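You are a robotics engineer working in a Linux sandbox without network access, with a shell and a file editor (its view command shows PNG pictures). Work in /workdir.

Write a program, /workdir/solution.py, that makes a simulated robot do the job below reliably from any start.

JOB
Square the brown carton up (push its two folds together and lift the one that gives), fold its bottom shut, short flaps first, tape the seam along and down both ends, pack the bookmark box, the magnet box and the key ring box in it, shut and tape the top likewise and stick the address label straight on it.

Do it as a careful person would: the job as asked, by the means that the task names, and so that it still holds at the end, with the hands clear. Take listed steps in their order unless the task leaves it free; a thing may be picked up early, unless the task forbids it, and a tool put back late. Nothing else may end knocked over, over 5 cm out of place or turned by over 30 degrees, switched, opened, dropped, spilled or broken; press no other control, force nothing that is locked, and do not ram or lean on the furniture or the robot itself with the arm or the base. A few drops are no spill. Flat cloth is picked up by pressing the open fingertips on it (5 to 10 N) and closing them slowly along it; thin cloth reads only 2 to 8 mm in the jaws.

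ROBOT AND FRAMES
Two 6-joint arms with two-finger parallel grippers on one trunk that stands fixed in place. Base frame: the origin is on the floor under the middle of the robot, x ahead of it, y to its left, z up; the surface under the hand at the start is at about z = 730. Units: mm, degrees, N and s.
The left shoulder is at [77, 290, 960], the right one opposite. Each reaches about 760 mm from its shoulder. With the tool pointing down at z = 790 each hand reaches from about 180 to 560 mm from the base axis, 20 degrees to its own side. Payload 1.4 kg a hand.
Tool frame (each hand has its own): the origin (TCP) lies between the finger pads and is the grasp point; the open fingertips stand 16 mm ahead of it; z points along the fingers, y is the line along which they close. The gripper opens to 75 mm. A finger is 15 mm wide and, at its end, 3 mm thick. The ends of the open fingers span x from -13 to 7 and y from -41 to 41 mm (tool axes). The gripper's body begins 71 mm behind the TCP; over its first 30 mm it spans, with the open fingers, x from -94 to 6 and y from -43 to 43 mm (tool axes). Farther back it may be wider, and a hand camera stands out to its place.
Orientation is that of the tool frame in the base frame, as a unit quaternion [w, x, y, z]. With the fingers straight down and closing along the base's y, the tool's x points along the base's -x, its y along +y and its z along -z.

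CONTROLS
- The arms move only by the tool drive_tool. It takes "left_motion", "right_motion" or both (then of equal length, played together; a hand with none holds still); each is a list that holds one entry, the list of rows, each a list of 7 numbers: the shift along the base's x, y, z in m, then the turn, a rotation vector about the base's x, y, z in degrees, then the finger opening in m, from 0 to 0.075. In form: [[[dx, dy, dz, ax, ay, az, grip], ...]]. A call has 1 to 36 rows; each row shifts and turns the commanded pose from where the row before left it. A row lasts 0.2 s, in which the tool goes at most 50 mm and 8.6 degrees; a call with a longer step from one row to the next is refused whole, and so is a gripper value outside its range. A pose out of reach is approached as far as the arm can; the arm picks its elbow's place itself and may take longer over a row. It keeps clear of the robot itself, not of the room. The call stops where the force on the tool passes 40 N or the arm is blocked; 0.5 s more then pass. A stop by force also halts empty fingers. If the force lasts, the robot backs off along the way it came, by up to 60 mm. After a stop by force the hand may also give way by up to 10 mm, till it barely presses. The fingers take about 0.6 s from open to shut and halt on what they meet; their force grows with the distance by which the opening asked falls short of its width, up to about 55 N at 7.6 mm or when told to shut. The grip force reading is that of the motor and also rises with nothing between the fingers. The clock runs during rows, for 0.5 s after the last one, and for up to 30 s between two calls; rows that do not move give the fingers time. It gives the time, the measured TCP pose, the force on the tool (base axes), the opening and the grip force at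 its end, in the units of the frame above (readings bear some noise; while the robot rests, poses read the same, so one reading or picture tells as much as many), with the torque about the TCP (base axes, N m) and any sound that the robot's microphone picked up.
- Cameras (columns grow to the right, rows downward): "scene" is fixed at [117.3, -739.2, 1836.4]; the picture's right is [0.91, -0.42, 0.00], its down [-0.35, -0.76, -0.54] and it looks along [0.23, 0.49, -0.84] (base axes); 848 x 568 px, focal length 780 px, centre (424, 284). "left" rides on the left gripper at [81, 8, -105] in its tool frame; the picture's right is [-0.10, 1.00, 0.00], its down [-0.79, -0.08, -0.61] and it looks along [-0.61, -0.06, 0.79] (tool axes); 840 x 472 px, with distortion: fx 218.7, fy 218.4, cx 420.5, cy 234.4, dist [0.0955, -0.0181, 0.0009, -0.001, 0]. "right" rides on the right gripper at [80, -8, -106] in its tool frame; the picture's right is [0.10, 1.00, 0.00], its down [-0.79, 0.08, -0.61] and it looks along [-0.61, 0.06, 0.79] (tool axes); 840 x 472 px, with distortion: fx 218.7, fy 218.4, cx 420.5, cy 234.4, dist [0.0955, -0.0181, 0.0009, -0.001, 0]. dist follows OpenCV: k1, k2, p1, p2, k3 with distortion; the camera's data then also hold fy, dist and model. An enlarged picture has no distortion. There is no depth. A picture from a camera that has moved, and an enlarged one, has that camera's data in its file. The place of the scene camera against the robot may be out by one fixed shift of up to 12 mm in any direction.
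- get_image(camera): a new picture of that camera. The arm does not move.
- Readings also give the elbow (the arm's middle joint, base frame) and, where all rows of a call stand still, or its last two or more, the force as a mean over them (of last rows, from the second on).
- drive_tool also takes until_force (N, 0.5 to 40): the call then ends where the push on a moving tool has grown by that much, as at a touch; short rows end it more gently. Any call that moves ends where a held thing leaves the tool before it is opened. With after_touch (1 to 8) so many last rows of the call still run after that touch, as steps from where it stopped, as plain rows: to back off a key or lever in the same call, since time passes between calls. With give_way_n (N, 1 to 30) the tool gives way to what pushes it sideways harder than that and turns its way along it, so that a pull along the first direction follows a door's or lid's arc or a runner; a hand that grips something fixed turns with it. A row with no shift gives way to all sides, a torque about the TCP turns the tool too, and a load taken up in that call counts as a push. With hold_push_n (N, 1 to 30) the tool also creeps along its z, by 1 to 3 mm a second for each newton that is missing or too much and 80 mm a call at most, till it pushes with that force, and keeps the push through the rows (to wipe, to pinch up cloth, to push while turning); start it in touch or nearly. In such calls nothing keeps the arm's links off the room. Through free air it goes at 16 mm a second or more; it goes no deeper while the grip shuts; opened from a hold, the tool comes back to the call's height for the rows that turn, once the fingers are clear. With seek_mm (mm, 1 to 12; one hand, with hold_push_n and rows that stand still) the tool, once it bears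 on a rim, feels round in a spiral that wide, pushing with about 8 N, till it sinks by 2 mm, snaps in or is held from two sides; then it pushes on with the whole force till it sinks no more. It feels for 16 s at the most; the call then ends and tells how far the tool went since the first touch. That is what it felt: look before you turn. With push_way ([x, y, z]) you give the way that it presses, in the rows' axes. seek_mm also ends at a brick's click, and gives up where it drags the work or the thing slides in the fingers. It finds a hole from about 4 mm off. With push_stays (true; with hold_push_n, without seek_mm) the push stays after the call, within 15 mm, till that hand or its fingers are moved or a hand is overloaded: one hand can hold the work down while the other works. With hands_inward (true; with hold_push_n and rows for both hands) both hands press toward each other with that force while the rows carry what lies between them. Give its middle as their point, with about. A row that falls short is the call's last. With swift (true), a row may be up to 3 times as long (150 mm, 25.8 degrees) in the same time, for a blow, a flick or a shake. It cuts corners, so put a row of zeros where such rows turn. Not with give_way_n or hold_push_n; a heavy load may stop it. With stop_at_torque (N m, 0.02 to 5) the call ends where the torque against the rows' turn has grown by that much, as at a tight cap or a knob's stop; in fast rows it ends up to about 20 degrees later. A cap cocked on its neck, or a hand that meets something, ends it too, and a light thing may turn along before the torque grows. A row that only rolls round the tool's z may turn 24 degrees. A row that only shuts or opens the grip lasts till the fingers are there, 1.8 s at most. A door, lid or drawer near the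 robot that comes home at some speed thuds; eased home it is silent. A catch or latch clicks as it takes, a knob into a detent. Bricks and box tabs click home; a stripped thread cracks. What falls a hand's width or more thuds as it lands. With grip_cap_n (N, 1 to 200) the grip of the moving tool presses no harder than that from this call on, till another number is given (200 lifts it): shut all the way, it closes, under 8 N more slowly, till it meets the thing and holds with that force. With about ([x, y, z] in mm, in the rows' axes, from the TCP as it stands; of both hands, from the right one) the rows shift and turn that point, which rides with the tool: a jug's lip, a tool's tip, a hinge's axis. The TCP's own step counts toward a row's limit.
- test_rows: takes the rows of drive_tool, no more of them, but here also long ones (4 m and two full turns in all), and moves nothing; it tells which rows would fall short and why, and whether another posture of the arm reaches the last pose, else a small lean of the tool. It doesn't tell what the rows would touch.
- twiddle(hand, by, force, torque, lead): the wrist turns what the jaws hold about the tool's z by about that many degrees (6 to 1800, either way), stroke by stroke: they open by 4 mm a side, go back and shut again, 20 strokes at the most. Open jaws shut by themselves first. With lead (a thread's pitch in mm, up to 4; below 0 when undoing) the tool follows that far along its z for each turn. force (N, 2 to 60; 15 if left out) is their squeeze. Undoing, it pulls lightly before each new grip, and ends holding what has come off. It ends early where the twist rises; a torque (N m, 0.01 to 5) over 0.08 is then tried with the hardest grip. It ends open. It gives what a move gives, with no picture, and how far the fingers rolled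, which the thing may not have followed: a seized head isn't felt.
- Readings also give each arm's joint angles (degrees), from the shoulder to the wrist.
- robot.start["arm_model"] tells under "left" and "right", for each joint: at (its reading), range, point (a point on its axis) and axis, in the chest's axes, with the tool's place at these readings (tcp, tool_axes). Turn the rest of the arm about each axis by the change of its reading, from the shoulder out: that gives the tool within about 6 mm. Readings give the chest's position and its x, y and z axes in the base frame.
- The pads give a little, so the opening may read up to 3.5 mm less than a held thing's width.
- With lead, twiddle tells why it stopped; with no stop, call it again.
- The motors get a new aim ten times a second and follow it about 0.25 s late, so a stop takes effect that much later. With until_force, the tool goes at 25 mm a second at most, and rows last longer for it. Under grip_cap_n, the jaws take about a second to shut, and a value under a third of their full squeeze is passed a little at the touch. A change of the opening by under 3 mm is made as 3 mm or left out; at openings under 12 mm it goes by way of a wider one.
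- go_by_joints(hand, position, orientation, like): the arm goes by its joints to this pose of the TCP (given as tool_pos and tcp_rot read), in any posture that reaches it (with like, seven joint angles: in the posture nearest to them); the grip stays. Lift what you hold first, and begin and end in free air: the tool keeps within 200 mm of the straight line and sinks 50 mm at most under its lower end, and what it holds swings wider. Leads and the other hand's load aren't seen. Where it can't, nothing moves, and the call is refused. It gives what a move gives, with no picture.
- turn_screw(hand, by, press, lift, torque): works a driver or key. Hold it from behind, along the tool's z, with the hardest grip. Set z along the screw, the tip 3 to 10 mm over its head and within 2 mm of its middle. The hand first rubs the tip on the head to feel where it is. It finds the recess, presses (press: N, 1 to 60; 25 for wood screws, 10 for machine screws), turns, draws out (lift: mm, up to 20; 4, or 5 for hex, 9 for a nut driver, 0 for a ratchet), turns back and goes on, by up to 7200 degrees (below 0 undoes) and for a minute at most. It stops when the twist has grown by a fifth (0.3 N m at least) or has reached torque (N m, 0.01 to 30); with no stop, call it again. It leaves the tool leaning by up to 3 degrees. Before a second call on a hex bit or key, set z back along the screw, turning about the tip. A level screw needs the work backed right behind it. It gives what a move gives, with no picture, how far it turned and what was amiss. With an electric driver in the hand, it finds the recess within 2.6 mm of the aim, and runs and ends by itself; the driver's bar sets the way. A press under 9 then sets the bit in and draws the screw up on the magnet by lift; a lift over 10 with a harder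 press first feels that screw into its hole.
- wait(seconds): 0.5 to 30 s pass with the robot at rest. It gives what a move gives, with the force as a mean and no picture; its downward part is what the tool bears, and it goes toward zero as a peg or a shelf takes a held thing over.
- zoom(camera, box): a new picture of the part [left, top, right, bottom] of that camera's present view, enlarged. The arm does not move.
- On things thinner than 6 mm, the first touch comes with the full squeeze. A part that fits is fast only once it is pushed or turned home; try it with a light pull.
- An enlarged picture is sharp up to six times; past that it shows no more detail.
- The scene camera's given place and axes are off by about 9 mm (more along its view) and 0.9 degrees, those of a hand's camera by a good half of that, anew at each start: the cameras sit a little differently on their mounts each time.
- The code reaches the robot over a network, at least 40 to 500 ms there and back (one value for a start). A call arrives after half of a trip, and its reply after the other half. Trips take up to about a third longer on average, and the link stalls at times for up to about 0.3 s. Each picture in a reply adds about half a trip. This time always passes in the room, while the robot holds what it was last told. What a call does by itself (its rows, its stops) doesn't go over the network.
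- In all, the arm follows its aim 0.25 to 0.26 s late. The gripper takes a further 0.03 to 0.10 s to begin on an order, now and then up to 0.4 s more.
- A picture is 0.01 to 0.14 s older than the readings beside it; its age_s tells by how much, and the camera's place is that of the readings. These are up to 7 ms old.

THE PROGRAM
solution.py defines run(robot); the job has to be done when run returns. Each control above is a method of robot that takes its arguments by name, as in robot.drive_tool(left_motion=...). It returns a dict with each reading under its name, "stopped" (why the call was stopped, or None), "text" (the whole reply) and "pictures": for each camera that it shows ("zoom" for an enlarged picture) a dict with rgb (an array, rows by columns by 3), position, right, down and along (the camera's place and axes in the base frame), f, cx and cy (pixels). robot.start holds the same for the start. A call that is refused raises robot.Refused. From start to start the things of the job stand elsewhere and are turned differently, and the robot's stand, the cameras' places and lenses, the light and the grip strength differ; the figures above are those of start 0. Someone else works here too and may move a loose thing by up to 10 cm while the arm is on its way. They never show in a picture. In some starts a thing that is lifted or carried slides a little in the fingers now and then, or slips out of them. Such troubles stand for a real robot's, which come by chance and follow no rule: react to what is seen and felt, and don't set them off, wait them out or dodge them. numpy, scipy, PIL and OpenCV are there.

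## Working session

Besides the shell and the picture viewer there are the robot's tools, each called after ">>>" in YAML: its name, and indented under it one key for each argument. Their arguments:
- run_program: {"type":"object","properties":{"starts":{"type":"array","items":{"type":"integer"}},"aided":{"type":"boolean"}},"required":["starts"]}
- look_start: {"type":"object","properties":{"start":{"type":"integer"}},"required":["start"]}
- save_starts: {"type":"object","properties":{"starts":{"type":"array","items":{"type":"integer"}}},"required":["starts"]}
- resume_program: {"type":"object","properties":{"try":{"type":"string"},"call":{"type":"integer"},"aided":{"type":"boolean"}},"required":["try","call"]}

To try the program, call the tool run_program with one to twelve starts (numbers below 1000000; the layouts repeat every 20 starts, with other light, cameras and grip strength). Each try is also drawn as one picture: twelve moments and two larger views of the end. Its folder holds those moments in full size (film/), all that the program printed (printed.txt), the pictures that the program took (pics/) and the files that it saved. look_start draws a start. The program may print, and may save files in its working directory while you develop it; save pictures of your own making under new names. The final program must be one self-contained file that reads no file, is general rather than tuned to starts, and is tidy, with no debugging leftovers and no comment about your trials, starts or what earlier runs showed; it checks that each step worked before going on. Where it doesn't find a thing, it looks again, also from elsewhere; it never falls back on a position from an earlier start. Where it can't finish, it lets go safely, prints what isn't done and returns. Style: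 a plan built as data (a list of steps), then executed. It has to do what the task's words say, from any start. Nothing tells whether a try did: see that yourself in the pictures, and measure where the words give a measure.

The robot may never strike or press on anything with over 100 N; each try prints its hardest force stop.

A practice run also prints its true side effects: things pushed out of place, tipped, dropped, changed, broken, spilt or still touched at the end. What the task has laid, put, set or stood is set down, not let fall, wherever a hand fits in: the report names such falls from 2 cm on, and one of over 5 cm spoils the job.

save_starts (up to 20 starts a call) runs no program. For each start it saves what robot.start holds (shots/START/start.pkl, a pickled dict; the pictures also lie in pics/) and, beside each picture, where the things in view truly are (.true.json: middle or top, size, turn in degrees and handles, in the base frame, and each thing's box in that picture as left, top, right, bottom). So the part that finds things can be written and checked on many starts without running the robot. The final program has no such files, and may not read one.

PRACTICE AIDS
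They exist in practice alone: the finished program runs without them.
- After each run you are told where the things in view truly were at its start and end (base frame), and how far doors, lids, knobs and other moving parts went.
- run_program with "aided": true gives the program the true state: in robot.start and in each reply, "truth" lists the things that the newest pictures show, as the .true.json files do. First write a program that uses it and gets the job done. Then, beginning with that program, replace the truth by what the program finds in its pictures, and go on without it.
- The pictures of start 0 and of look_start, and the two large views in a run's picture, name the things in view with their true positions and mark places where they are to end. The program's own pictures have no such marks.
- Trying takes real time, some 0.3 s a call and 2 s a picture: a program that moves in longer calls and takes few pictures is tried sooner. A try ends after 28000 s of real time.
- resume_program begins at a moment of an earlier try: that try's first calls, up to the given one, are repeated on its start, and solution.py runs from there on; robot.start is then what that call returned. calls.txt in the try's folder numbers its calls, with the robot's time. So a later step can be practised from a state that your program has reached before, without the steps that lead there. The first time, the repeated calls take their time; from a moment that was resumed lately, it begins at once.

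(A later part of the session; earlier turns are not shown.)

```bash
cd /workdir/dev; cat > /tmp/a.py <<'E'
import sys; sys.path.insert(0,'/workdir/dev')
from off import *
print=builtins.print
job=obj('089_start7','state08'); c=job.carton; rig=job.rig
print(c.centre,c.yaw)
def bulk(h,a):
    q,m=rig[h].solve(a); return balls(h,rig[h].model.links(q),a.grip),m,q
R,m,q=bulk(RIGHT,far_press(c,90,2)); print(m,q)
for a in (near_press(c,36,20).up(45),near_press(c,36,2),near_press(c,60,2),near_press(c,77,2),near_press(c,90,2)):
    L,m,q=bulk(LEFT,a); D=cdist(L[:,:3],R[:,:3])-L[:,3:]-R[:,3]; i,j=np.unravel_index(D.argmin(),D.shape)
    print(round(m),q,D.min().round(),i-len(L),j-len(R),((L[i,:3]-c.centre)@c.rotation).round(),((R[j,:3]-c.centre)@c.rotation).round(),L[i,3],R[j,3])
print(TOOL_BALLS,len(L))
E
python3 /tmp/a.py; sed -n 286,292p ../runs/089_start7/calls.txt | cut -c1-400; for r in 089_start2 089_start6 089_start12; do for s in 7 18; do ./T $r $s | grep -E "press_near/m|press_far/m|PRINT" | cut -c1-130; done; done
```

```text
[ 412.8 -104.   861. ] 46.65344267459406
36.86343705473291 [15.6 29.6 82.5 53.5 80.4 60.3]
43 [56.1 15.8 80.4 45.  97.6 10.2] 10.0 -94 -17 [-15.  65. 173.] [-12.  32. 170.] 1.76 22.0
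56 [54.  14.8 94.5 31.8 96.4  8.6] 7.0 -79 -17 [  5.  63. 172.] [-12.  32. 170.] 7.09 22.0
61 [51.3 14.6 99.3 26.9 94.6  6.4] 6.0 -43 -17 [-33.  63. 175.] [-12.  32. 170.] 9.3 22.0
65 [ 50.1  15.2 102.8  22.8  93.9   5.6] 2.0 -37 -17 [-28.  62. 183.] [-12.  32. 170.] 11.77 22.0
68 [ 49.8  16.  105.3  19.5  93.7   5.3] -1.0 -37 -17 [-25.  62. 168.] [-12.  32. 170.] 11.77 22.0
80 96
286 532.2 s drive_tool
287 533.1 s drive_tool
288 536.1 s drive_tool
289 537.0 s drive_tool
290 537.9 s drive_tool
291 539.5 s wait
292 542.6 s drive_tool
#256 press_far/m R[475,-116,903] F[1,0,1] g0 c[361,-114,861] w88 b:82,88,0,35
PRINT About to fold the bottom's long flaps: the carton has moved.
#290 press_far/m R[465,-117,910] F[1,0,13] g0 d[-11,-14,-14] c[410,-103,861] w88 b:90,90,0,90
#303 press_near/m L[328,-82,990] F[1,-2,1] g40 
#306 press_near/m L[355,-58,919] F[-5,3,12] g40 d[-7,14,-17] c[410,-103,861] w88 b:90,90,85,90
#307 press_near/m L[353,-54,919] F[-5,3,11] g40 d[-10,22,-21] c[412,-102,861] w88 b:90,90,85,90
#308 press_near/m L[353,-52,918] F[-6,0,14] g40 d[-13,29,-26] 
#309 press_near/m R[466,-118,984] F[-2,0,-1] g0 c[414,-100,862] w88 b:90,90,90,90
#622 press_far/m R[502,-85,841] F[1,4,13] g0 d[-23,-25,-23] c[422,-94,782] w88 t:89,86,54,0
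PRINT About to fold the top's long flaps: the carton has moved.
#664 press_far/m R[477,-110,837] F[2,3,6] g0 d[-19,-18,-18] c[424,-102,782] w88 t:90,89,83,18
PRINT Trying to fold the top's long flaps: no free way for the left hand.
#686 press_far/m R[469,-126,831] F[1,1,9] g0 d[-17,-13,-14] c[415,-112,782] w88 t:90,90,90,30
#690 press_near/m L[338,-85,911] F[-1,2,-1] g40 
#693 press_near/m L[371,-68,845] F[-11,8,17] g40 d[-9,20,-22] c[416,-114,782] w88 t:90,90,90,79
#694 press_near/m L[368,-64,846] F[-7,1,16] g40 d[-13,32,-25] c[416,-114,782] w88 t:90,90,90,78
#695 press_near/m L[369,-61,845] F[-5,-6,14] g40 d[-17,43,-30] c[416,-114,782] w88 t:90,90,90,79
PRINT Trying to fold the top's long flaps: the near flap does not go down.
#708 press_far/m R[459,-139,832] F[3,1,8] g0 d[-17,-13,-13] c[404,-120,782] w88 t:90,90,90,44
#712 press_near/m L[340,-83,909] F[0,0,1] g40 
#715 press_near/m L[368,-76,844] F[-10,8,19] g40 d[-10,20,-21] c[408,-124,782] w88 t:90,90,90,80
#716 press_near/m L[366,-73,844] F[-3,-1,12] g40 d[-16,35,-25] 
#717 press_near/m L[363,-68,843] F[-4,-4,14] g40 d[-20,45,-28] 
PRINT Trying to fold the top's long flaps: the near flap does not go down.
#313 press_far/m R[460,-113,910] F[2,1,14] g0 d[-13,-10,-13] c[363,-124,861] w88 b:83,89,0,39
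PRINT About to fold the bottom's long flaps: the carton has moved.
PRINT About to fold the bottom's long flaps: the carton has moved.
#349 press_far/m R[463,-106,914] F[3,2,9] g0 d[-20,-20,-16] c[384,-91,861] w88 b:90,90,-1,89
#362 press_near/m L[306,-68,989] F[0,-2,1] g40 
#365 press_near/m L[337,-42,916] F[-3,1,13] g40 d[-7,11,-11] c[384,-91,861] w88 b:90,90,90,90
#366 press_near/m L[337,-41,916] F[-2,-2,9] g40 d[-11,19,-15] 
#367 press_near/m L[336,-40,914] F[-3,0,12] g40 d[-15,26,-19] 
#368 press_near/m R[453,-111,984] F[-2,-1,-1] g0 c[386,-89,861] w88 b:90,90,90,90
#753 press_far/m R[464,-119,837] F[2,2,9] g0 d[-22,-19,-16] c[398,-114,782] w88 t:90,89,84,-0
#766 press_near/m L[322,-92,913] F[0,1,1] g40 
#769 press_near/m L[354,-71,841] F[-9,5,16] g40 d[-9,18,-19] c[403,-119,782] w88 t:90,90,90,83
#770 press_near/m L[353,-68,841] F[-10,4,13] g40 d[-13,28,-22] 
#771 press_near/m L[352,-67,841] F[-8,0,16] g40 d[-18,38,-26] c[403,-119,782] w88 t:90,90,90,82
#772 press_near/m R[454,-128,903] F[0,0,0] g0 c[402,-115,782] w88 t:90,90,90,89
#263 press_far/m R[476,-107,910] F[-3,1,16] g0 d[-10,-16,-16] c[416,-103,861] w88 b:90,90,0,90
#277 press_near/m L[335,-75,991] F[0,-2,0] g40 
#280 press_near/m L[364,-49,915] F[-3,1,8] g40 d[-6,12,-13] c[418,-102,861] w88 b:90,90,90,90
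#281 press_near/m L[364,-47,914] F[-3,-1,9] g40 d[-10,19,-16] 
#282 press_near/m L[364,-46,913] F[-1,-2,11] g40 d[-15,25,-21] c[418,-102,861] w88 b:90,90,90,90
#283 press_near/m R[475,-109,983] F[-3,0,-1] g0 c[419,-101,861] w88 b:90,90,90,90
```

```bash
cd /workdir; cat fin/a_geometry.py | sed -n 1,140p; grep -n "class Carton" -A115 fin/d_things.py
```

```text
"""Makes up a flat carton, packs three boxes in it, tapes it shut and labels it.

The arms first calibrate themselves from what their cameras see. After that every
place is a true place in the base frame (mm, degrees, N), found with the hand cameras.
"""
import itertools
import math
import re
from collections import namedtuple
from contextlib import contextmanager
from dataclasses import dataclass, field, replace
from functools import cached_property, partial

import cv2
import numpy as np
from scipy import sparse
from scipy.spatial.distance import cdist
from scipy.spatial.transform import Rotation

LEFT, RIGHT = "left", "right"
HANDS = (LEFT, RIGHT)
SIDE = {LEFT: 1, RIGHT: -1}
OTHER = {LEFT: RIGHT, RIGHT: LEFT}
TABLE_Z = 730.0


class Trouble(Exception):
    """A step did not go as it should."""


class Blocked(Trouble):
    """There is no way to a goal."""


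class Moved(Trouble):
    """A thing is not where the step was planned for."""


# ---------------------------------------------------------------- geometry

def vec(*values):
    return np.array(values, float)


UP = vec(0, 0, 1)


def norm(v):
    return float(np.linalg.norm(v))


def unit(v):
    v = np.asarray(v, float)
    return v / np.linalg.norm(v, axis=-1, keepdims=True)


def cos_sin(angle):
    return math.cos(math.radians(angle)), math.sin(math.radians(angle))


def rx(angle):
    c, s = cos_sin(angle)
    return np.array([[1, 0, 0], [0, c, -s], [0, s, c]])


def ry(angle):
    c, s = cos_sin(angle)
    return np.array([[c, 0, s], [0, 1, 0], [-s, 0, c]])


def rz(angle):
    c, s = cos_sin(angle)
    return np.array([[c, -s, 0], [s, c, 0], [0, 0, 1]])


def spin(turn):
    """The rotation matrix of a rotation vector."""
    return cv2.Rodrigues(np.radians(np.asarray(turn, float)))[0]


def turn_of(rotation):
    """The rotation vector of a rotation matrix."""
    return np.degrees(Rotation.from_matrix(rotation).as_rotvec())


def heading(v):
    return math.degrees(math.atan2(v[1], v[0]))


def wrap(angle, about=0.0, period=360.0):
    """The equivalent angle that lies nearest to `about`."""
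    return about + (angle - about + period / 2) % period - period / 2


def axes(z, x):
    """The frame with this z whose x is nearest to the one given."""
    z = unit(z)
    x = unit(x - z * np.dot(x, z))
    return np.column_stack([x, np.cross(z, x), z])


def leaning(toward, tilt=0.0, roll=0.0):
    """Fingers down, their tips leaning toward a heading; at roll 0 the camera trails."""
    return rz(toward) @ ry(180 - tilt) @ rz(roll)


def sideways(toward, dip, camera_side):
    """Fingers along a heading and dipping, one above the other; +1 has the camera on their left."""
    return leaning(toward, 90 - dip, 90 * camera_side)


def at_height(point, z):
    return vec(point[0], point[1], z)


Block = namedtuple("Block", "centre rotation half")


def block(centre, rotation, half):
    return Block(np.asarray(centre, float), np.asarray(rotation, float), np.asarray(half, float))


def spanning(low, high):
    low, high = vec(*low), vec(*high)
    return block((low + high) / 2, np.eye(3), (high - low) / 2)


def stacked(blocks):
    return Block(*map(np.array, zip(*blocks)))


def gaps(points, solids):
    """Signed distances from stacked blocks (rows) to points (columns)."""
    d = np.abs((points - solids.centre[:, None]) @ solids.rotation) - solids.half[:, None]
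    return np.sqrt((np.maximum(d, 0) ** 2).sum(-1)) + np.minimum(d.max(-1), 0)


def best(options, score, enough=math.inf):
    """The best option and its score; score(option, floor) may give up below the floor."""
    winner, floor = None, -math.inf
216:class Carton(Thing):
217-    """The carton. Its z points to the end that is worked on, its y to the left along the seam.
218-
219-    shear is the angle between its walls (90 when square). flaps holds how far the four flaps at
220-    that end are folded in, under the same for all those at the other end, and taped whether
221-    the seam at that end is.
222-    """
223-    shear: float = 90.0
224-    flaps: tuple = (0.0, 0.0, 0.0, 0.0)
225-    under: float = 0.0
226-    taped: bool = False
227-    spacing = 16
228-
229-    @property
230-    def upright(self):
231-        return bool(self.rotation[2, 2] > 0.5)
232-
233-    def flap(self, side):
234-        return self.flaps[SIDES.index(side)]
235-
236-    def folded(self, **angles):
237-        return replace(self, flaps=tuple(angles.get(side, angle) for side, angle in zip(SIDES, self.flaps)))
238-
239-    def sprung(self):
240-        """The same carton with nothing holding its flaps down."""
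241-        far, near = (angle * (0.57 if angle > 60 else 1) for angle in (self.flap("far"), self.flap("near")))
242-        shorts = {side: min(self.flap(side), 68 if far < 25 else 89) for side in HANDS}
243-        return replace(self.folded(far=far, near=near, **shorts), taped=False)
244-
245-    def varied(self, name, amount):
246-        if name in SIDES:
247-            return self if self.taped else self.folded(**{name: self.flap(name) + amount})
248-        if name == "shear":
249-            return replace(self, shear=self.shear + amount) if self.upright else self.sheared(self.shear + amount)
250-        return super().varied(name, amount).resting() if name == "pitch" else super().varied(name, amount)
251-
252-    def resting(self):
253-        """The same carton, set down on the table."""
254-        lowest = (np.reshape(self.edges(), (-1, 3)) @ self.rotation[2]).min()
255-        return replace(self, centre=at_height(self.centre, TABLE_Z - lowest + 1.7 * (self.under > 45 or not self.upright)))
256-
257-    def left_fold(self):
258-        """Of the lying carton: the middle of the fold on its left that lies on the table."""
259-        return at_height(self.at(0, 110 + 80 * cos_sin(self.shear)[0], 0), TABLE_Z)
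260-
261-    def sheared(self, shear):
262-        """The lying carton at another shear, with its lower wall where it is."""
263-        other = replace(self, shear=shear).resting()
264-        return replace(other, centre=other.centre + self.left_fold() - other.left_fold())
265-
266-    def turned_about(self):
267-        """The same carton, seen with its left and right exchanged."""
268-        return replace(self, rotation=self.rotation @ rz(180), flaps=self.flaps[2:] + self.flaps[:2])
269-
270-    def wall(self, side):
271-        """A wall's middle, its outward normal, the way along it, its half length and half height."""
272-        c, s = cos_sin(self.shear)
273-        sign = 1 if side in ("far", "left") else -1
274-        if side in ("far", "near"):
275-            return sign * vec(80 * s + 1.7, -80 * c, 0), sign * vec(1, 0, 0), sign * vec(0, 1, 0), 110 + 1.7 * s, 51
276-        along = vec(-80 * s - 1.7, 80 * c, 0)
277-        return sign * vec(0, 110 + 1.7 * s, 0), sign * vec(c, s, 0), sign * unit(along), norm(along), 47
278-
279-    def flap_frame(self, side, angle=None, end=1):
280-        """The middle of a flap's hinge, and axes: out of the flap, along the hinge, up the flap."""
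281-        middle, out, along, _, height = self.wall(side)
282-        c, s = cos_sin((self.flap(side) if end > 0 else self.under) if angle is None else angle)
283-        up = c * end * UP - s * out
284-        return middle + end * height * UP, np.column_stack([np.cross(along, up), along, up])
285-
286-    def on_flap(self, side, angle, reach, along=0.0, lift=0.0):
287-        """A point of a flap folded by that angle: from its hinge, to its left, and off its outer face."""
288-        hinge, frame = self.flap_frame(side, angle)
289-        return self.at(*(hinge + frame @ (lift, along, reach)))
290-
291-    def parts(self):
292-        parts = []
293-        for side in SIDES:
294-            middle, _, along, half, height = self.wall(side)
295-            parts.append(block(middle, np.column_stack([np.cross(along, UP), along, UP]), (1.7, half, height)))
296-            for end in (1, -1):
297-                hinge, frame = self.flap_frame(side, end=end)
298-                parts.append(block(hinge + frame[:, 2] * FLAP / 2, frame, (1.7, half - 3.5, FLAP / 2)))
299-        return parts
300-
301-    def edges(self):
302-        edges = []
303-        for side in SIDES:
304-            middle, _, along, half, _ = self.wall(side)
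305-            edges.append((middle + half * along - 47 * UP, middle + half * along + 47 * UP))
306-            for end in (1, -1):
307-                hinge, frame = self.flap_frame(side, end=end)
308-                edges += loop(*(hinge + frame @ (0, k * (half - 3.5), reach)
309-                                for k, reach in ((1, 0), (-1, 0), (-1, FLAP), (1, FLAP))))
310-        return edges
311-
312-    def sharp(self):
313-        sharp = []
314-        for side, angle in zip(SIDES, self.flaps):
315-            sharp.append(self.shear > 25 or side in ("left", "right"))
316-            for bend, taped in ((angle, self.taped), (self.under, self.under > 45)):
317-                sharp += [bend > 25, True, not taped and (bend < 88 or side in ("far", "near")), True]
318-        return np.array(sharp)
```

```bash
cd /workdir/dev; for r in 089_start2 089_start6 089_start12 088_start2; do for s in 7 18; do ./T $r $s | grep -B4 -E "press_far/m" | grep -E "bend_far|leave_long|press_far|catch_far" | cut -c1-130; echo; done; done
```

```text
#252 bend_far/m L[386,-23,937] F[0,1,2] g3 R[485,-108,945] F[2,0,0] g0 c[421,-97,863] w88 b:87,89,0,64
#253 bend_far/m R[485,-106,933] F[1,0,5] g0 c[421,-95,862] w88 b:87,89,0,65
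#254 leave_long/g L[386,-23,933] F[0,-1,0] g26 c[420,-95,861] w88 b:86,89,0,60
#255 leave_long/m L[338,5,941] F[1,1,-1] g26 c[386,-96,861] w88 b:84,89,0,45
#256 press_far/m R[475,-116,903] F[1,0,1] g0 c[361,-114,861] w88 b:82,88,0,35
#286 bend_far/m L[382,-27,933] F[-1,1,2] g3 R[469,-112,944] F[2,0,1] g0 c[412,-102,862] w88 b:87,89,0,65
#287 bend_far/m R[470,-111,934] F[2,0,4] g0 c[412,-102,861] w88 b:87,89,0,65
#288 leave_long/g L[383,-25,932] F[0,0,2] g26 
#289 leave_long/m L[336,3,936] F[0,-1,-1] g26 
#290 press_far/m R[465,-117,910] F[1,0,13] g0 d[-11,-14,-14] c[410,-103,861] w88 b:90,90,0,90

#618 bend_far/m L[396,-15,862] F[1,1,0] g3 R[492,-90,873] F[0,0,0] g0 c[432,-93,782] w88 t:89,86,58,0
#619 bend_far/m R[492,-91,857] F[0,2,1] g0 
#620 leave_long/g L[396,-16,862] F[-1,1,2] g26 c[432,-93,782] w88 t:89,85,50,0
#621 leave_long/m L[347,9,869] F[0,-1,-1] g26 c[422,-94,782] w88 t:89,84,43,0
#622 press_far/m R[502,-85,841] F[1,4,13] g0 d[-23,-25,-23] c[422,-94,782] w88 t:89,86,54,0
#660 bend_far/m L[398,-22,859] F[0,-1,2] g3 R[477,-109,876] F[0,0,0] g0 c[426,-102,782] w88 t:89,87,58,18
#661 bend_far/m R[479,-108,862] F[1,1,1] g0 
#662 leave_long/g L[399,-19,859] F[0,0,1] g26 c[425,-101,782] w88 t:89,87,55,18
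#663 leave_long/m L[351,4,866] F[1,0,-2] g26 c[425,-101,782] w88 t:89,87,54,18
#664 press_far/m R[477,-110,837] F[2,3,6] g0 d[-19,-18,-18] c[424,-102,782] w88 t:90,89,83,18
#685 catch_far/m R[475,-118,880] F[0,0,2] g0 
#686 press_far/m R[469,-126,831] F[1,1,9] g0 d[-17,-13,-14] c[415,-112,782] w88 t:90,90,90,30
#707 catch_far/m R[466,-132,878] F[0,-1,1] g0 
#708 press_far/m R[459,-139,832] F[3,1,8] g0 d[-17,-13,-13] c[404,-120,782] w88 t:90,90,90,44

#309 bend_far/m L[376,-28,936] F[-1,1,1] g3 R[460,-109,944] F[2,0,1] g0 c[401,-112,862] w88 b:87,89,0,64
#310 bend_far/m R[460,-108,932] F[1,0,4] g0 c[401,-110,861] w88 b:87,89,0,65
#311 leave_long/g L[376,-26,935] F[1,1,2] g26 c[399,-112,861] w88 b:86,89,0,56
#312 leave_long/m L[333,7,936] F[0,0,0] g26 c[383,-110,861] w88 b:84,89,0,45
#313 press_far/m R[460,-113,910] F[2,1,14] g0 d[-13,-10,-13] c[363,-124,861] w88 b:83,89,0,39
#345 bend_far/m L[373,-26,937] F[0,0,1] g3 R[457,-108,945] F[2,0,0] g0 c[388,-88,862] w88 b:87,89,-1,64
#346 bend_far/m R[460,-105,935] F[1,1,4] g0 c[388,-88,861] w88 b:87,89,-1,64
#347 leave_long/g L[373,-24,937] F[-1,0,0] g26 c[388,-88,861] w88 b:87,89,-1,62
#348 leave_long/m L[329,8,938] F[-1,-1,0] g26 c[388,-88,861] w88 b:87,89,-1,61
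#349 press_far/m R[463,-106,914] F[3,2,9] g0 d[-20,-20,-16] c[384,-91,861] w88 b:90,90,-1,89

#749 bend_far/m L[375,-33,860] F[1,1,2] g3 R[459,-121,871] F[-1,0,0] g0 c[399,-114,782] w88 t:89,86,58,-0
#750 bend_far/m R[463,-120,860] F[1,0,2] g0 c[398,-114,782] w88 t:89,86,59,-0
#751 leave_long/g L[375,-35,859] F[0,0,1] g26 c[398,-114,782] w88 t:89,86,54,-0
#752 leave_long/m L[329,-8,868] F[0,0,-2] g26 c[398,-114,782] w88 t:89,86,53,-0
#753 press_far/m R[464,-119,837] F[2,2,9] g0 d[-22,-19,-16] c[398,-114,782] w88 t:90,89,84,-0

#259 bend_far/m L[384,-25,934] F[0,0,2] g3 R[478,-107,942] F[3,0,1] g0 c[415,-105,862] w88 b:87,89,0,65
#260 bend_far/m R[478,-105,931] F[2,0,7] g0 c[415,-104,861] w88 b:87,89,0,66
#261 leave_long/g L[384,-24,932] F[0,1,0] g26 c[415,-104,861] w88 b:87,89,0,65
#262 leave_long/m L[335,4,935] F[0,0,0] g26 
#263 press_far/m R[476,-107,910] F[-3,1,16] g0 d[-10,-16,-16] c[416,-103,861] w88 b:90,90,0,90


#307 bend_far/m L[400,-24,938] F[0,0,2] g3 R[495,-102,943] F[3,1,0] g0 c[431,-95,864] w88 b:87,89,-1,64 t:-1,0,1,-1 
#308 bend_far/m R[496,-102,932] F[4,0,4] g0 c[431,-93,861] w88 b:87,89,-1,65 t:-1,0,1,-1 
#309 leave_long/g L[398,-23,935] F[1,1,0] g26  
#310 leave_long/m L[353,5,937] F[0,-2,-2] g26  
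#311 press_far/m R[491,-107,909] F[0,0,12] g0 d[-7,-13,-18] c[430,-95,861] w88 b:90,90,-1,90 t:-1,0,1,-2 

#668 bend_far/m L[397,-20,860] F[0,2,2] g3 R[481,-92,873] F[0,1,1] g0 c[420,-90,782] w89 t:88,87,58,0 
#669 bend_far/m R[481,-92,858] F[1,1,0] g0  
#670 leave_long/g L[397,-20,860] F[0,0,1] g26 c[420,-90,782] w89 t:88,86,50,0 
#671 leave_long/m L[350,7,868] F[0,0,-1] g26 c[418,-90,782] w89 t:88,86,48,0 
#672 press_far/m R[484,-91,836] F[2,3,9] g0 d[-18,-19,-20] c[418,-90,782] w89 t:89,89,79,0 
```

```bash
cd /workdir; sed -n 1,175p fin/e_find.py
```

```text
# ---------------------------------------------------------------- finding things in views

Fit = namedtuple("Fit", "thing match seen")
Fit.__doc__ = "A fitted thing, the share of its visible edges that the views bear out, and their length (mm)."


def edge_samples(thing, spacing=None):
    """For points along the thing's sharp edges: which edge each lies on, and how far along it."""
    edges = np.array(thing.edges())
    counts = np.maximum(1, np.round(np.linalg.norm(edges[:, 1] - edges[:, 0], axis=1) / (spacing or thing.spacing)))
    counts = counts.astype(int) * thing.sharp()
    return np.repeat(np.arange(len(edges)), counts), np.concatenate([(np.arange(n) + 0.5) / max(n, 1) for n in counts])


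def edge_points(thing, samples):
    edges = np.array(thing.edges())[samples[0]] @ thing.rotation.T + thing.centre
    return edges[:, 0] + (edges[:, 1] - edges[:, 0]) * samples[1][:, None], unit(edges[:, 1] - edges[:, 0])


def hidden(eye, points, blocks):
    """Which points lie behind one of the blocks."""
    if not blocks:
        return np.zeros(len(points), bool)
    solids = stacked(blocks)
    start = (eye - solids.centre)[:, None] @ solids.rotation
    way = unit(points - eye) @ solids.rotation + 1e-9
    half = np.maximum(solids.half - 1.5, 0.1)[:, None]
    a, b = (-half - start) / way, (half - start) / way
    entry, leave = np.minimum(a, b).max(-1), np.maximum(a, b).min(-1)
    return ((entry < leave) & (entry > 0) & (entry < np.linalg.norm(points - eye, axis=1) - 2.5)).any(0)


def in_picture(view, points, tangents):
    """Pixels of edge points, the edges' normals there, and pixels per mm along them."""
    pixels = view.pixels(points)
    along = view.pixels(points + tangents) - pixels + 1e-9
    return pixels, unit(along)[:, ::-1] * (1, -1), np.linalg.norm(along, axis=1)


def rough_fits(thing, views, others, spans, keep=4):
    """Tries all poses and shapes within the spans, coarsely. Gives the best few that differ."""
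    def steps(name, step):
        return step * np.arange(-(spans.get(name, 0) // step), spans.get(name, 0) // step + 1)

    size = np.linalg.norm(np.reshape(thing.edges(), (-1, 3)), axis=1).max()
    shifts = np.array([(x, y, 0) for x in steps("x", 7) for y in steps("y", 7)], "f4")
    names = [name for name in spans if name not in ("x", "y")]
    results = []
    for amounts in itertools.product(*(steps(name, min(6, 600 / size) if name == "yaw" else 6) for name in names)):
        shape = thing
        for name, amount in zip(names, amounts):
            shape = shape.varied(name, amount)
        points, tangents = edge_points(shape, edge_samples(shape, 1.6 * shape.spacing))
        screens, score = shape.screens(), np.zeros(len(shifts))
        for view in views:
            plain = ~hidden(view.centre, points, screens + (others if len(shifts) < 200 else []))
            normals = in_picture(view, points[plain], tangents[plain])[1]
            directions = np.round(np.degrees(np.arctan2(normals[:, 1], normals[:, 0])) / 22.5).astype(int) % 8
            moved = points[plain].astype("f4") + shifts[:, None]
            pixels = view.pixels(moved)
            shown = view.shows(moved, pixels)
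            cell = np.where(shown[..., None], pixels / 2 + 0.5, 0).astype(int)
            score += ((view.edge_maps[directions, cell[..., 1], cell[..., 0]].astype("f4") - 0.4) * shown).sum(1)
        results += [(score[i], replace(shape, centre=shape.centre + shifts[i])) for i in np.argsort(-score)[:12]]
    chosen, samples = [], edge_samples(thing, 4 * thing.spacing)
    for _, shape in sorted(results, key=lambda result: -result[0]):
        points = edge_points(shape, samples)[0]
        if all(np.linalg.norm(points - other, axis=1).max() > 17 for _, other in chosen):
            chosen.append((shape, points))
            if len(chosen) == keep:
                break
    return [shape for shape, _ in chosen]


def edge_offsets(view, pixels, normals, reach):
    """How far along its normal the best edge lies from each pixel, and how strong that is."""
    offsets = np.arange(-reach - 0.5, reach + 0.51, 0.5)
    grid = (pixels[:, None] + offsets[:, None] * normals[:, None]).astype("f4")
    sideways_ = (1.5 * normals[:, None, ::-1] * (1, -1)).astype("f4")
    slopes = (sum(cv2.remap(image, grid + k * sideways_, None, cv2.INTER_LINEAR) / 3 for k in (-1, 0, 1))
              for image in view.slopes)
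    strength = edge_strength(*slopes, normals[:, None, :1], normals[:, None, 1:])
    peaks = (strength[:, 1:-1] >= strength[:, :-2]) & (strength[:, 1:-1] >= strength[:, 2:])
    strength = strength[:, 1:-1] * peaks
    pick = (strength * np.exp(-(offsets[1:-1] / reach) ** 2 / 2)).argmax(1)
    return offsets[1:-1][pick], strength[np.arange(len(pick)), pick]


def refine(thing, views, others, names, reaches=(7, 6, 5, 4, 3, 3, 2.5, 2, 2)):
    """Draws the thing's edges onto those in the views, by varying the named values."""
    match = seen = 0
    for reach in reaches:
        samples = edge_samples(thing)
        points, tangents = edge_points(thing, samples)
        moved = [edge_points(thing.varied(name, 0.1), samples)[0] for name in names]
        screens, rows, found = thing.screens() + others, [], []
        for view in views:
            pixels, normals, scale = in_picture(view, points, tangents)
            use = view.shows(points, pixels) & (scale > 0.15) & ~hidden(view.centre, points, screens)
            if use.any():
                slopes = [((view.pixels(p[use]) - pixels[use]) * normals[use]).sum(1) / 0.1 for p in moved]
                rows.append(np.reshape(slopes, (len(names), use.sum())).T)
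                found.append(edge_offsets(view, pixels[use], normals[use], reach))
        if not rows:
            return Fit(thing, 0, 0)
        rows, (offset, strength) = np.vstack(rows), np.hstack(found)
        change = np.zeros(len(names))
        for _ in range(4):
            weight = strength ** 2 / (1 + ((offset - rows @ change) / (0.4 * reach)) ** 2)
            change = np.linalg.solve(rows.T @ (rows * weight[:, None]) + 0.05 * np.eye(len(names)), rows.T @ (weight * offset))
        for name, amount in zip(names, change):
            thing = thing.varied(name, amount)
        match, seen = float(np.mean(np.minimum(strength / 0.45, 1) ** 2)), len(offset) * thing.spacing
    return Fit(thing, match, seen)


def worth(fit):
    return (fit.match - 0.3) * fit.seen


def locate(thing, views, others, spans, free=()):
    """The best fit of a thing within the spans; the values named in free are only refined."""
    names = list(dict.fromkeys([*spans, *free]))
    fits = [refine(rough, views, others, names) for rough in rough_fits(thing, views, others, spans)]
    return max(fits, key=worth)


def colours_from_above(views, sheet):
    """Each view's colours on a level sheet, and where it looks down on that steeply enough."""
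    points = sheet_points(sheet)
    for view in views:
        colours, valid = view.sample(view.colours(), points)
        valid &= unit(view.centre - points)[..., 2] > 0.5
        valid &= ~hidden(view.centre, points.reshape(-1, 3), ROBOT_BODY).reshape(valid.shape)
        yield view, colours, valid


def table_tints(views):
    """For each camera: how it renders the colour of the table."""
    sheet, tints = from_above(TABLE_Z, 10, 520, 310, 150, -650), {}
    for hand in HANDS:
        colours = np.vstack([c[valid] for view, c, valid in colours_from_above(views, sheet) if view.hand == hand])
        tints[hand] = np.median(colours[colours[:, 0] > np.median(colours[:, 0])], 0)
    return tints


def coloured(hue):
    """A test for one colour, given as its difference from the table's."""
    def likeness(colours):
        return np.clip(2 - 2.5 * np.linalg.norm(colours[..., 1:] - hue, axis=-1) / norm(hue), 0, 1)
    return likeness


def white_on_dark(colours):
    return np.clip(colours[..., 0] + 0.6, -0.7, 0.7) * coloured(vec(-0.14, -0.26))(colours)


def spot(views, tints, z, likeness, shapes, yaws, near=None, step=3):
    """Where shapes (outline and weight, the later ones on top) best cover a colour, seen from above."""
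    sheet = from_above(z, step, left=560)
    total = count = 0
    for view, colours, valid in colours_from_above(views, sheet):
        total, count = total + likeness(colours - tints[view.hand]) * valid, count + valid
    image, points = (total / np.maximum(count, 1)).astype("f4"), sheet_points(sheet)
    allowed = True if near is None else np.linalg.norm(points[..., :2] - near[:2], axis=-1) < 170
    radius = int(max(np.linalg.norm(np.array(outline)[:, 0, :2], axis=1).max() for outline, _ in shapes) / step) + 2

    def answer(yaw):
        kernel = np.zeros((2 * radius + 1,) * 2, "f4")
        for outline, weight in shapes:
            corners = radius - (np.array(outline)[:, 0] @ rz(yaw).T)[:, 1::-1] / step
            cv2.fillPoly(kernel, [np.round(corners * 8).astype("i4")], weight, shift=3)
        cover = cv2.filter2D(image, -1, kernel / kernel[kernel > 0].sum(), borderType=cv2.BORDER_CONSTANT) * allowed
```

```bash
cd /workdir/dev; cat > /tmp/a.py <<'E'
import sys; sys.path.insert(0,'/workdir/dev')
from off import *
print=builtins.print
for st in ('state08','state19'):
  job=obj('089_start6',st); c=job.carton.placed(vec(410,-100,0),46); rig=job.rig
  def bulk(h,a):
    q,m=rig[h].solve(a); return (balls(h,rig[h].model.links(q),a.grip) if q is not None else None),m,q
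  def fp(angle,reach,y,lean,tow=-90,tilt=0): return tip_at(c.on_flap("far", angle, reach, y, 2), c.rotation @ ry(-lean) @ leaning(tow,tilt))
  for args in ((47,-45,18),(55,-82,18),(57,-82,12),(57,-82,12,-90,10),(57,-70,12,-90,10),(57,-70,12,-80,10),(57,-60,12,-90,18)):
    R,m,q=bulk(RIGHT,fp(90,*args)); m2=rig[RIGHT].solve(fp(64,*args).up(70))[1]
    d=[apart(bulk(LEFT,a)[0],R).round() for a in (near_press(c,36,20).up(45),near_press(c,90,2),long_pinch(c,'near',0,50.),long_pinch(c,'near',68),long_pinch(c,'far',64,46.))]
    e=min((gaps(R[:,:3],stacked([c.folded(near=a).blocks()[3*SIDES.index('near')+1]]))-R[:,3]).min() for a in range(-5,91,5))
    print(args,round(m),round(m2),q,*d,'near',round(e))
  for a in (60,66,72,78): print(a,*rig[LEFT].solve(long_pinch(c,'far',a)),rig[LEFT].solve(long_pinch(c,'far',a).back(55))[1].round())
E
python3 /tmp/a.py; ./T 089_start7 8 | cut -c1-130
```

```text
(47, -45, 18) 32 10 [16.1 31.7 79.4 54.2 80.7 61.4] 1.0 -9.0 32.0 62.0 50.0 near 9
(55, -82, 18) 30 4 [11.4 35.1 74.  56.9 79.6 56.8] 37.0 24.0 60.0 87.0 82.0 near 3
(57, -82, 12) 20 -11 [12.5 40.2 64.2 66.5 83.1 57.2] 37.0 26.0 65.0 87.0 82.0 near 11
(57, -82, 12, -90, 10) 29 2 [16.  33.7 73.8 58.1 92.4 60.8] 20.0 9.0 48.0 62.0 56.0 near 10
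(57, -70, 12, -90, 10) 29 3 [17.4 32.3 76.1 57.4 92.7 62.1] 9.0 -1.0 39.0 54.0 46.0 near 10
(57, -70, 12, -80, 10) 31 5 [17.6 32.3 76.  56.  91.8 52.4] 13.0 -3.0 30.0 58.0 51.0 near 9
(57, -60, 12, -90, 18) 35 11 [ 21.8  27.6  83.3  51.8 101.1  66. ] 4.0 -11.0 26.0 28.0 17.0 near 9
60 [ 59.7  18.8 145.3 -64.9 117.6 -56. ] 23.13054600935736 19.0
66 [ 61.   22.8 145.4 -70.3 119.5 -62.3] 17.78372655926738 16.0
72 [ 62.   27.1 145.2 -75.9 121.1 -68.7] 12.187726539772015 8.0
78 [ 62.7  31.6 144.9 -81.6 122.3 -75.3] 6.448705751244219 1.0
(47, -45, 18) 48 29 [16.  36.1 90.6 38.5 80.7 61.4] 2.0 -8.0 33.0 63.0 45.0 near 9
(55, -82, 18) 45 25 [11.3 39.1 85.7 41.2 79.6 56.8] 39.0 26.0 62.0 88.0 78.0 near 3
(57, -82, 12) 36 15 [12.5 43.1 77.4 50.5 83.1 57.1] 38.0 28.0 66.0 89.0 78.0 near 11
(57, -82, 12, -90, 10) 45 24 [16.  37.3 86.3 42.1 92.3 60.8] 21.0 10.0 49.0 63.0 52.0 near 10
(57, -70, 12, -90, 10) 45 25 [17.4 36.  88.3 41.4 92.7 62.1] 11.0 0.0 40.0 55.0 43.0 near 10
(57, -70, 12, -80, 10) 47 26 [17.5 36.1 88.2 40.  91.8 52.4] 14.0 -2.0 32.0 59.0 46.0 near 9
(57, -60, 12, -90, 18) 50 30 [ 21.8  31.9  95.   35.7 101.1  66. ] 5.0 -11.0 27.0 29.0 14.0 near 9
60 [ 61.8  37.4 141.8 -75.8 124.4 -53.5] 12.262066727665044 9.0
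66 [ 63.1  42.  140.7 -81.1 126.9 -60. ] 6.935105397511123 3.0
72 [ 64.1  46.9 139.2 -86.7 128.8 -66.8] 1.3986388160727614 -4.0
78 [ 64.9  51.8 137.5 -92.3 130.2 -73.9] -4.228431999894283 -11.0
== 8 tape the bottom
  see tape p72 m0.75/1134 [463,-600,759] y37 err[-6,-6,0] 2.3 REJECTED
  see tape p72 m0.76/1134 [462,-599,759] y35 err[-7,-5,0] 0.5 
  see tape p73 m0.83/927 [463,-600,759] y35 err[-6,-6,0] 0.1 
#357 pick_gun/m R[449,-632,794] F[-1,1,0] g60 
#359 pick_gun/m R[447,-629,745] F[0,0,0] g60 
#362 pick_gun/g R[448,-633,745] F[-1,2,1] g22 c[414,-104,862] w88 b:90,90,90,90
#363 tape/m R[449,-633,836] F[1,-1,-5] g22 c[415,-104,862] w88 b:90,90,90,90
#364 tape/t R[582,-244,1123] F[1,0,-4] g22 
  load tape p75 shift[-2.0, 0.5, 1.3] turn[1.4, 2.3, 0.3] err[-8, -5, 4] -8.7
#369 brace:463 L[359,-50,912] F[0,-2,10] g40 d[-21,30,-24] 
#370 roll/m R[559,-214,1061] F[1,0,-3] g22 
#371 roll/m R[556,-214,1046] F[0,0,-3] g22 
#372 roll/m R[546,-200,1046] F[2,-1,-3] g22 
#373 roll/m R[541,-196,1046] F[2,0,-3] g22 
#374 roll/m R[535,-192,1046] F[3,-3,-4] g22 c[414,-103,863] w88 b:90,90,90,90 t:-1,0,0,-14 >> heard: rip
#375 roll/m R[536,-191,1061] F[2,-3,-5] g22 c[414,-102,863] w88 b:90,90,90,90
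#376 roll/m R[536,-193,1082] F[0,-1,-6] g22 
#377 roll/m R[537,-193,1096] F[-1,0,-5] g22 
#378 roll/m R[531,-185,1107] F[1,0,-3] g22 
#379 roll/m R[513,-171,1110] F[3,0,-2] g22  >> heard: snap, rip
#380 roll/m R[502,-158,1111] F[1,-1,-3] g22 c[414,-103,863] w88 b:90,90,90,90
#381 roll/m R[503,-158,1102] F[-1,1,2] g22 c[414,-102,864] w88 b:90,90,90,90
#382 roll/m R[487,-143,1102] F[2,-1,4] g22 
#383 roll/m R[463,-125,1102] F[1,-1,4] g22  >> heard: rip
#384 roll/m R[441,-103,1102] F[1,0,4] g22  >> heard: rip
#385 roll/m R[418,-82,1102] F[1,-1,4] g22  >> heard: rip
#386 lay_tape/m L[360,-47,916] F[0,0,-1] g40 
#387 lay_tape/m L[463,4,949] F[-1,0,0] g0 c[414,-103,861] w88 b:90,90,90,90
#388 roll/m R[378,-45,1100] F[2,-1,4] g22  >> heard: rip
#389 roll/m R[340,-10,1092] F[0,-1,3] g22  >> heard: rip
#390 roll/m R[304,23,1079] F[0,0,3] g22  >> heard: rip
#391 roll/m R[278,48,1065] F[1,0,3] g22  >> heard: rip
#392 lay_tape/m L[459,-68,918] F[-1,0,1] g0 
#393 lay_tape/m L[461,-68,906] F[0,0,14] g0 d[-23,26,-38] c[408,-108,859] w88 b:90,90,90,90
#394 roll/m R[260,68,1060] F[0,-1,-3] g22  >> heard: rip
#395 roll/m R[244,84,1050] F[1,-2,-5] g22 
#396 roll/m R[250,77,1043] F[0,1,-4] g22 
#397 roll/m R[251,75,1037] F[0,0,-4] g22 
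#398 roll/m R[260,67,1037] F[-3,2,-3] g22 c[408,-116,859] w88 b:90,90,90,90 t:-1,0,0,-21 >> heard: rip
#399 roll/m R[259,67,1025] F[-2,3,-3] g22 
#400 roll/m R[259,67,1008] F[-3,3,-3] g22 
#401 roll/m R[246,83,1007] F[0,-1,-4] g22 c[408,-116,859] w88 b:90,90,90,90
#402 lay_tape/m L[461,-68,980] F[3,-1,1] g0 c[414,-109,861] w88 b:90,90,90,90
#405 roll/m R[241,87,1017] F[1,1,-5] g22 
#406 roll/m R[249,79,1033] F[0,0,-5] g22 
#407 roll/m R[259,71,1046] F[1,0,-3] g22 
#408 roll/m R[262,67,1047] F[0,2,-4] g22  >> heard: snap
#409 roll/m R[267,63,1047] F[0,2,-3] g22 
#410 roll/m R[271,59,1049] F[0,1,-3] g22 
#411 roll/m R[262,65,1046] F[0,-2,-5] g22 
#412 roll/m R[255,74,1049] F[0,-2,-5] g22 
#413 roll/m R[254,75,1133] F[-1,-2,-6] g22 
#414 put_back/t R[498,-585,847] F[-3,3,-4] g22 c[414,-109,861] w88 b:90,90,90,90
#415 put_back/t R[452,-633,806] F[-1,1,-3] g22 
#416 set_down/m R[451,-631,760] F[-1,0,-3] g22 
#417 set_down/m R[450,-631,752] F[0,0,-4] g22 
#418 set_down/m R[454,-629,750] F[-1,1,-3] g22 
#419 set_down/g R[451,-629,744] F[-1,0,0] g60 
#420 set_down/m R[450,-628,815] F[0,-1,-1] g60 
== 8 done call 420 cpu 2
```

```bash
cd /workdir/dev; for r in 089_start2 089_start6 089_start12; do for s in 8 19; do echo "-- $r $s"; ./T $r $s | grep -E "roll/m|load tape" | awk '{printf "%s%s%s ", (NR==1? $0 "\n" : NR-1), ($0 ~ /rip/ ? "r" : ""), ($0 ~ /snap/ ? "SNAP" : "")}'; echo; done; done; ./T 089_start6 8 | sed -n 8,45p | cut -c1-130; grep -n "class Gun" -B12 -A40 ../fin/d_things.py
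```

```text
-- 089_start2 8
  load tape p68 shift[-4.3, 3.0, 1.6] turn[0.6, 2.3, -1.3] err[-9, -9, 3] -4.0
 1 2 3 4 5r 6 7 8 9 10 11 12rSNAP 13 14r 15r 16r 17r 18r 19r 20 21r 22 23 24 25r 26 27r 28 29 30 31 32 33SNAP 34 35 36 37 
-- 089_start2 19

-- 089_start6 8
  load tape p89 shift[-3.0, 0.2, -0.6] turn[1.3, 1.4, -0.2] err[-6, -2, 8] -7.4
 1 2 3 4 5r 6r 7 8 9 10 11 12r 13 14r 15r 16r 17r 18r 19r 20r 21r 22 23 24 25r 26 27r 28 29 30 31 32 33SNAP 34 35 36 37 
-- 089_start6 19
  load tape p158 shift[-0.2, -0.4, -0.2] turn[1.2, 1.4, 0.3] err[-6, 1, 7] -5.2
 1 2 3 4 5r 6 7 8 9 10 11 12r 13 14r 15r 16r 17r 18r 19r 20r 21r 22 23 24 25r 26 27r 28 29 30 31 32 33 34SNAP 35 36 37 
-- 089_start12 8
  load tape p69 shift[-5.2, 2.6, 2.2] turn[-0.8, 4.4, -0.8] err[-7, -2, 4] -7.9
 1 2 3 4 5 
-- 089_start12 19

#381 tape/t R[549,-267,1096] F[0,0,-5] g22 
#382 tape/t R[542,-237,1119] F[1,0,-3] g22 
  load tape p89 shift[-3.0, 0.2, -0.6] turn[1.3, 1.4, -0.2] err[-6, -2, 8] -7.4
#386 brace:463 L[338,-37,914] F[-1,-1,14] g40 d[-17,24,-19] 
#387 roll/m R[521,-209,1057] F[3,0,-3] g22 
#388 roll/m R[518,-206,1045] F[-1,0,-4] g22 
#389 roll/m R[509,-193,1043] F[2,-1,-4] g22 
#390 roll/m R[504,-189,1046] F[1,0,-4] g22 
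#391 roll/m R[500,-185,1045] F[4,-4,-4] g22  >> heard: rip
#392 roll/m R[499,-185,1060] F[2,-3,-5] g22  >> heard: rip
#393 roll/m R[499,-186,1078] F[2,-2,-6] g22 
#394 roll/m R[498,-186,1093] F[0,0,-4] g22 
#395 roll/m R[494,-178,1105] F[0,0,-5] g22 
#396 roll/m R[478,-161,1107] F[0,-1,-3] g22 
#397 roll/m R[467,-150,1106] F[1,0,-2] g22 
#398 roll/m R[468,-149,1104] F[0,0,5] g22  >> heard: rip
#399 roll/m R[454,-134,1104] F[1,-1,5] g22 
#400 roll/m R[432,-113,1104] F[2,0,4] g22  >> heard: rip
#401 roll/m R[409,-90,1103] F[1,0,4] g22  >> heard: rip
#402 roll/m R[389,-68,1103] F[1,0,4] g22  >> heard: rip
#403 lay_tape/m L[340,-38,919] F[1,-1,0] g40 
#404 lay_tape/m L[443,14,954] F[-1,0,0] g0 
#405 roll/m R[350,-28,1101] F[1,0,4] g22  >> heard: rip
#406 roll/m R[317,8,1093] F[0,0,4] g22  >> heard: rip
#407 roll/m R[284,44,1078] F[1,-1,4] g22  >> heard: rip
#408 roll/m R[258,72,1065] F[1,-2,2] g22  >> heard: rip
#409 lay_tape/m L[435,-58,922] F[0,0,2] g0 
#410 lay_tape/m L[438,-58,912] F[-1,0,13] g0 d[-19,22,-33] 
#411 roll/m R[239,97,1057] F[0,-1,-4] g22  >> heard: rip
#412 roll/m R[226,109,1051] F[0,-1,-4] g22 
#413 roll/m R[231,100,1043] F[1,0,-3] g22 
#414 roll/m R[233,99,1036] F[0,0,-2] g22 
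#415 roll/m R[239,92,1034] F[-3,4,-4] g22 c[385,-92,861] w88 b:90,90,90,90 t:2,0,-1,0 >> heard: rip
#416 roll/m R[239,92,1024] F[-3,3,-3] g22 
#417 roll/m R[239,92,1007] F[-3,4,-3] g22  >> heard: rip
#418 roll/m R[227,108,1003] F[0,1,-4] g22 
#419 lay_tape/m L[434,-57,985] F[0,0,0] g0 
#422 roll/m R[223,111,1015] F[0,-1,-4] g22 
172-    def laid(self, table, spot, yaw):
173-        return Box(at_height(spot, table.level(spot) + self.size[2] / 2), rz(yaw), self.size)
174-
175-    def parts(self):
176-        return [block((0, 0, 0), np.eye(3), vec(*self.size) / 2)]
177-
178-    def edges(self):
179-        length, width, height = vec(*self.size) / 2
180-        return cuboid(0, 0, length, width, -height, height)
181-
182-
183-@dataclass(frozen=True)
184:class Gun(Thing):
185-    """The tape gun as it lies on its side, with x toward its nose."""
186-    spacing, weight, balance = 9, 4.6, (20, -10, 0)
187-
188-    @cached_property
189-    def bulk(self):
190-        return np.column_stack([GUN_BALLS[:, :3] @ self.rotation.T + self.centre, GUN_BALLS[:, 3]])
191-
192-    def parts(self):
193-        roll = [block(GUN_HUB, rz(turn), (52, 22, 29)) for turn in (0, 45, 90, 135)]
194-        return roll + [block((-88.5, -17, 0), np.eye(3), (64.5, 11, 19)), block((118, -36, 0), rz(-35), (44, 16, 29))]
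195-
196-    def screens(self):
197-        return self.blocks()[4:5]
198-
199-    def edges(self):
200-        return (circle(*GUN_HUB[:2], 37, 25) + circle(*GUN_HUB[:2], 53, 24)
201-                + cuboid(-88.5, -17, 64, 10, -17, 17) + circle(*GUN_ROLLER[:2], 11.5, 25, 6))
202-
203-
204-LABEL_HALF = (57, 38)
205-GUN_HUB, GUN_ROLLER = vec(41, 9.5, 0), vec(142, -51, 0)
206-GUN_BALLS = np.array([[*(GUN_HUB + 27 * rz(turn)[:, 0] + z * UP), 28] for turn in range(0, 360, 60) for z in (-6, 6)]
207-                     + [[x, y, z, 15] for x, y in ((142, -51), (125, -32), (105, -20)) for z in (-15, 15)]
208-                     + [[x, -17, 0, 18] for x in range(-135, -10, 25)])
209-
210-FLAP = 80
211-FLAT_SHEAR = 3.0
212-SIDES = ("far", "left", "near", "right")
213-
214-
215-@dataclass(frozen=True)
216-class Carton(Thing):
217-    """The carton. Its z points to the end that is worked on, its y to the left along the seam.
218-
219-    shear is the angle between its walls (90 when square). flaps holds how far the four flaps at
220-    that end are folded in, under the same for all those at the other end, and taped whether
221-    the seam at that end is.
222-    """
223-    shear: float = 90.0
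224-    flaps: tuple = (0.0, 0.0, 0.0, 0.0)
```

```bash
cd /workdir/dev; python3 -c "
import cv2
a=cv2.imread('/workdir/runs/089_start7/film.png'); print(a.shape)
b=a[600:1000,0:640]; cv2.imwrite('/workdir/w/a.png',cv2.resize(b,None,fx=1.8,fy=1.8,interpolation=cv2.INTER_CUBIC))"; grep -n "^SET_ON" -A10 ../runs/088_start2/solution.py | cut -c1-170;  ./T 089_start7 9 | cut -c1-130 | head -32
```

```text
(1000, 1280, 3)
2506:SET_ON = [Stop(-165, -30, 5), Stop(-150, -42, 2), Stop(-135, -42, 2)]
2507-UP_THE_END = [Stop(-128, -42, 2, RIGHT_END), *(Stop(-125, height, 2, RIGHT_END, 4.5) for height in (-42, -24, -6)),
2508-              Stop(-124, 7, 2, RIGHT_END, 1), Stop(-120, 16, 4, RIGHT_END), Stop(-108, 15, 8, RIGHT_END)]
2509-FIRST_HALF = [Stop(along, 11.5, 10, TOP, 7) for along in (-104, -80, -55, -30, -5, 15)]
2510-SECOND_HALF = [Stop(along, 11.5, pitch, TOP, 7) for along, pitch in ((40, 20), (62, 30), (84, 40), (104, 48))]
2511-DOWN_THE_END = [Stop(135, 14, 50, TOP), Stop(140, -20, 50), Stop(132, -22, 50),
2512-                *(Stop(125, height, 50, LEFT_END, 4.5) for height in (-22, -8, -25, -42)), Stop(140, -42, 50, LEFT_END)]
2513-TEAR_OFF = [Stop(along, -42, pitch) for along, pitch in
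2514-            ((160, 45), (175, 35), (190, 25), (200, 20), (210, 15), (220, 10), (230, 10), (240, 10))] + [Stop(240, 40, 10)]
2515-
2516-
== 9 check the bottom's tape
  see carton p77 m0.79/2048 [413,-112,861] y46 err[-2,-3,0]~1 sh87 fl[90,90,90,90] 
PRINT Trying to check the bottom's tape: tape is missing on the left end.
#429 free_hands:3037 
#430 back_off/m R[480,-187,1007] F[-3,0,-1] g75 
  see carton p78 m0.86/1696 [413,-115,861] y46 err[-2,-6,0]~1 sh87 fl[71,87,110,93] 
  see carton p79 m0.62/800 [416,-112,861] y46 err[1,-4,0]~1 sh87 fl[55,87,107,93] REJECTED
  see carton p80 m0.84/1792 [412,-113,861] y47 err[-2,-4,0]~1 sh87 fl[71,87,110,93] 
#443 catch_far/m R[475,-119,941] F[2,1,0] g0 
#444 press_far/m R[469,-125,910] F[-1,-2,16] g0 d[-5,-11,-12] c[414,-110,861] w88 b:90,90,90,90
  see carton p81 m0.50/1280 [414,-113,861] y48 err[-1,-3,0]~2 sh87 fl[90,90,109,90] REJECTED
  see carton p82 m0.79/1216 [413,-110,861] y46 err[-1,0,0]~1 sh87 fl[90,90,107,90] 
#452 press_near/m L[366,-55,929] F[-4,2,6] g40 d[-1,5,-6] 
#455 press_near/m L[360,-57,911] F[-3,0,10] g40 d[-11,24,-20] c[412,-112,860] w88 b:90,90,90,90
#456 press_near/m L[362,-53,911] F[-2,-3,12] g40 d[-17,31,-23] c[414,-110,861] w88 b:90,90,90,90
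#457 press_near/m L[361,-53,911] F[0,-3,11] g40 d[-22,38,-28] c[414,-110,861] w88 b:90,90,90,90
#458 press_near/m R[474,-121,984] F[-2,-1,-1] g0 
#459 fold_longs/t R[455,-240,1026] F[-2,0,-1] g75 c[414,-109,861] w88 b:90,90,90,90
  see carton p84 m0.58/3248 [411,-110,861] y46 err[-4,-1,0]~2 sh90 fl[89,90,90,90] REJECTED
PRINT Trying to check the bottom's tape: the long flaps are not held down.
#462 free_hands:3037 
#463 back_off/m L[338,-18,996] F[1,0,-1] g40 c[414,-105,861] w88 b:90,90,90,90
#464 back_off/m R[441,-253,1072] F[-1,0,-1] g75 c[414,-105,861] w88 b:90,90,90,90
  see carton p85 m0.84/1760 [412,-111,861] y45 err[-1,-7,0]~1 sh86 fl[71,84,110,99] 
  see carton p86 m0.48/848 [413,-109,861] y47 err[-1,-4,0]~2 sh86 fl[71,84,110,99] REJECTED
  see carton p87 m0.85/1648 [412,-110,861] y46 err[-1,-6,0]~1 sh86 fl[71,84,109,99] 
#476 catch_far/m R[475,-118,941] F[2,0,1] g0 
#477 press_far/m R[469,-124,910] F[-1,0,11] g0 d[-5,-7,-15] c[413,-106,861] w88 b:90,90,90,90
  see carton p88 m0.47/1296 [413,-111,861] y48 err[0,-5,0]~3 sh86 fl[90,90,110,90] REJECTED
  see carton p89 m0.67/1296 [412,-112,861] y47 err[0,-6,0]~1 sh86 fl[90,90,115,90] REJECTED
  see carton p89 m0.71/1728 [409,-107,861] y45 err[-4,-1,0]~1 sh88 fl[84,81,96,76] REJECTED
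  see carton p90 m0.76/2800 [411,-108,861] y46 err[-2,-2,0]~1 sh86 fl[90,90,108,90] 
```

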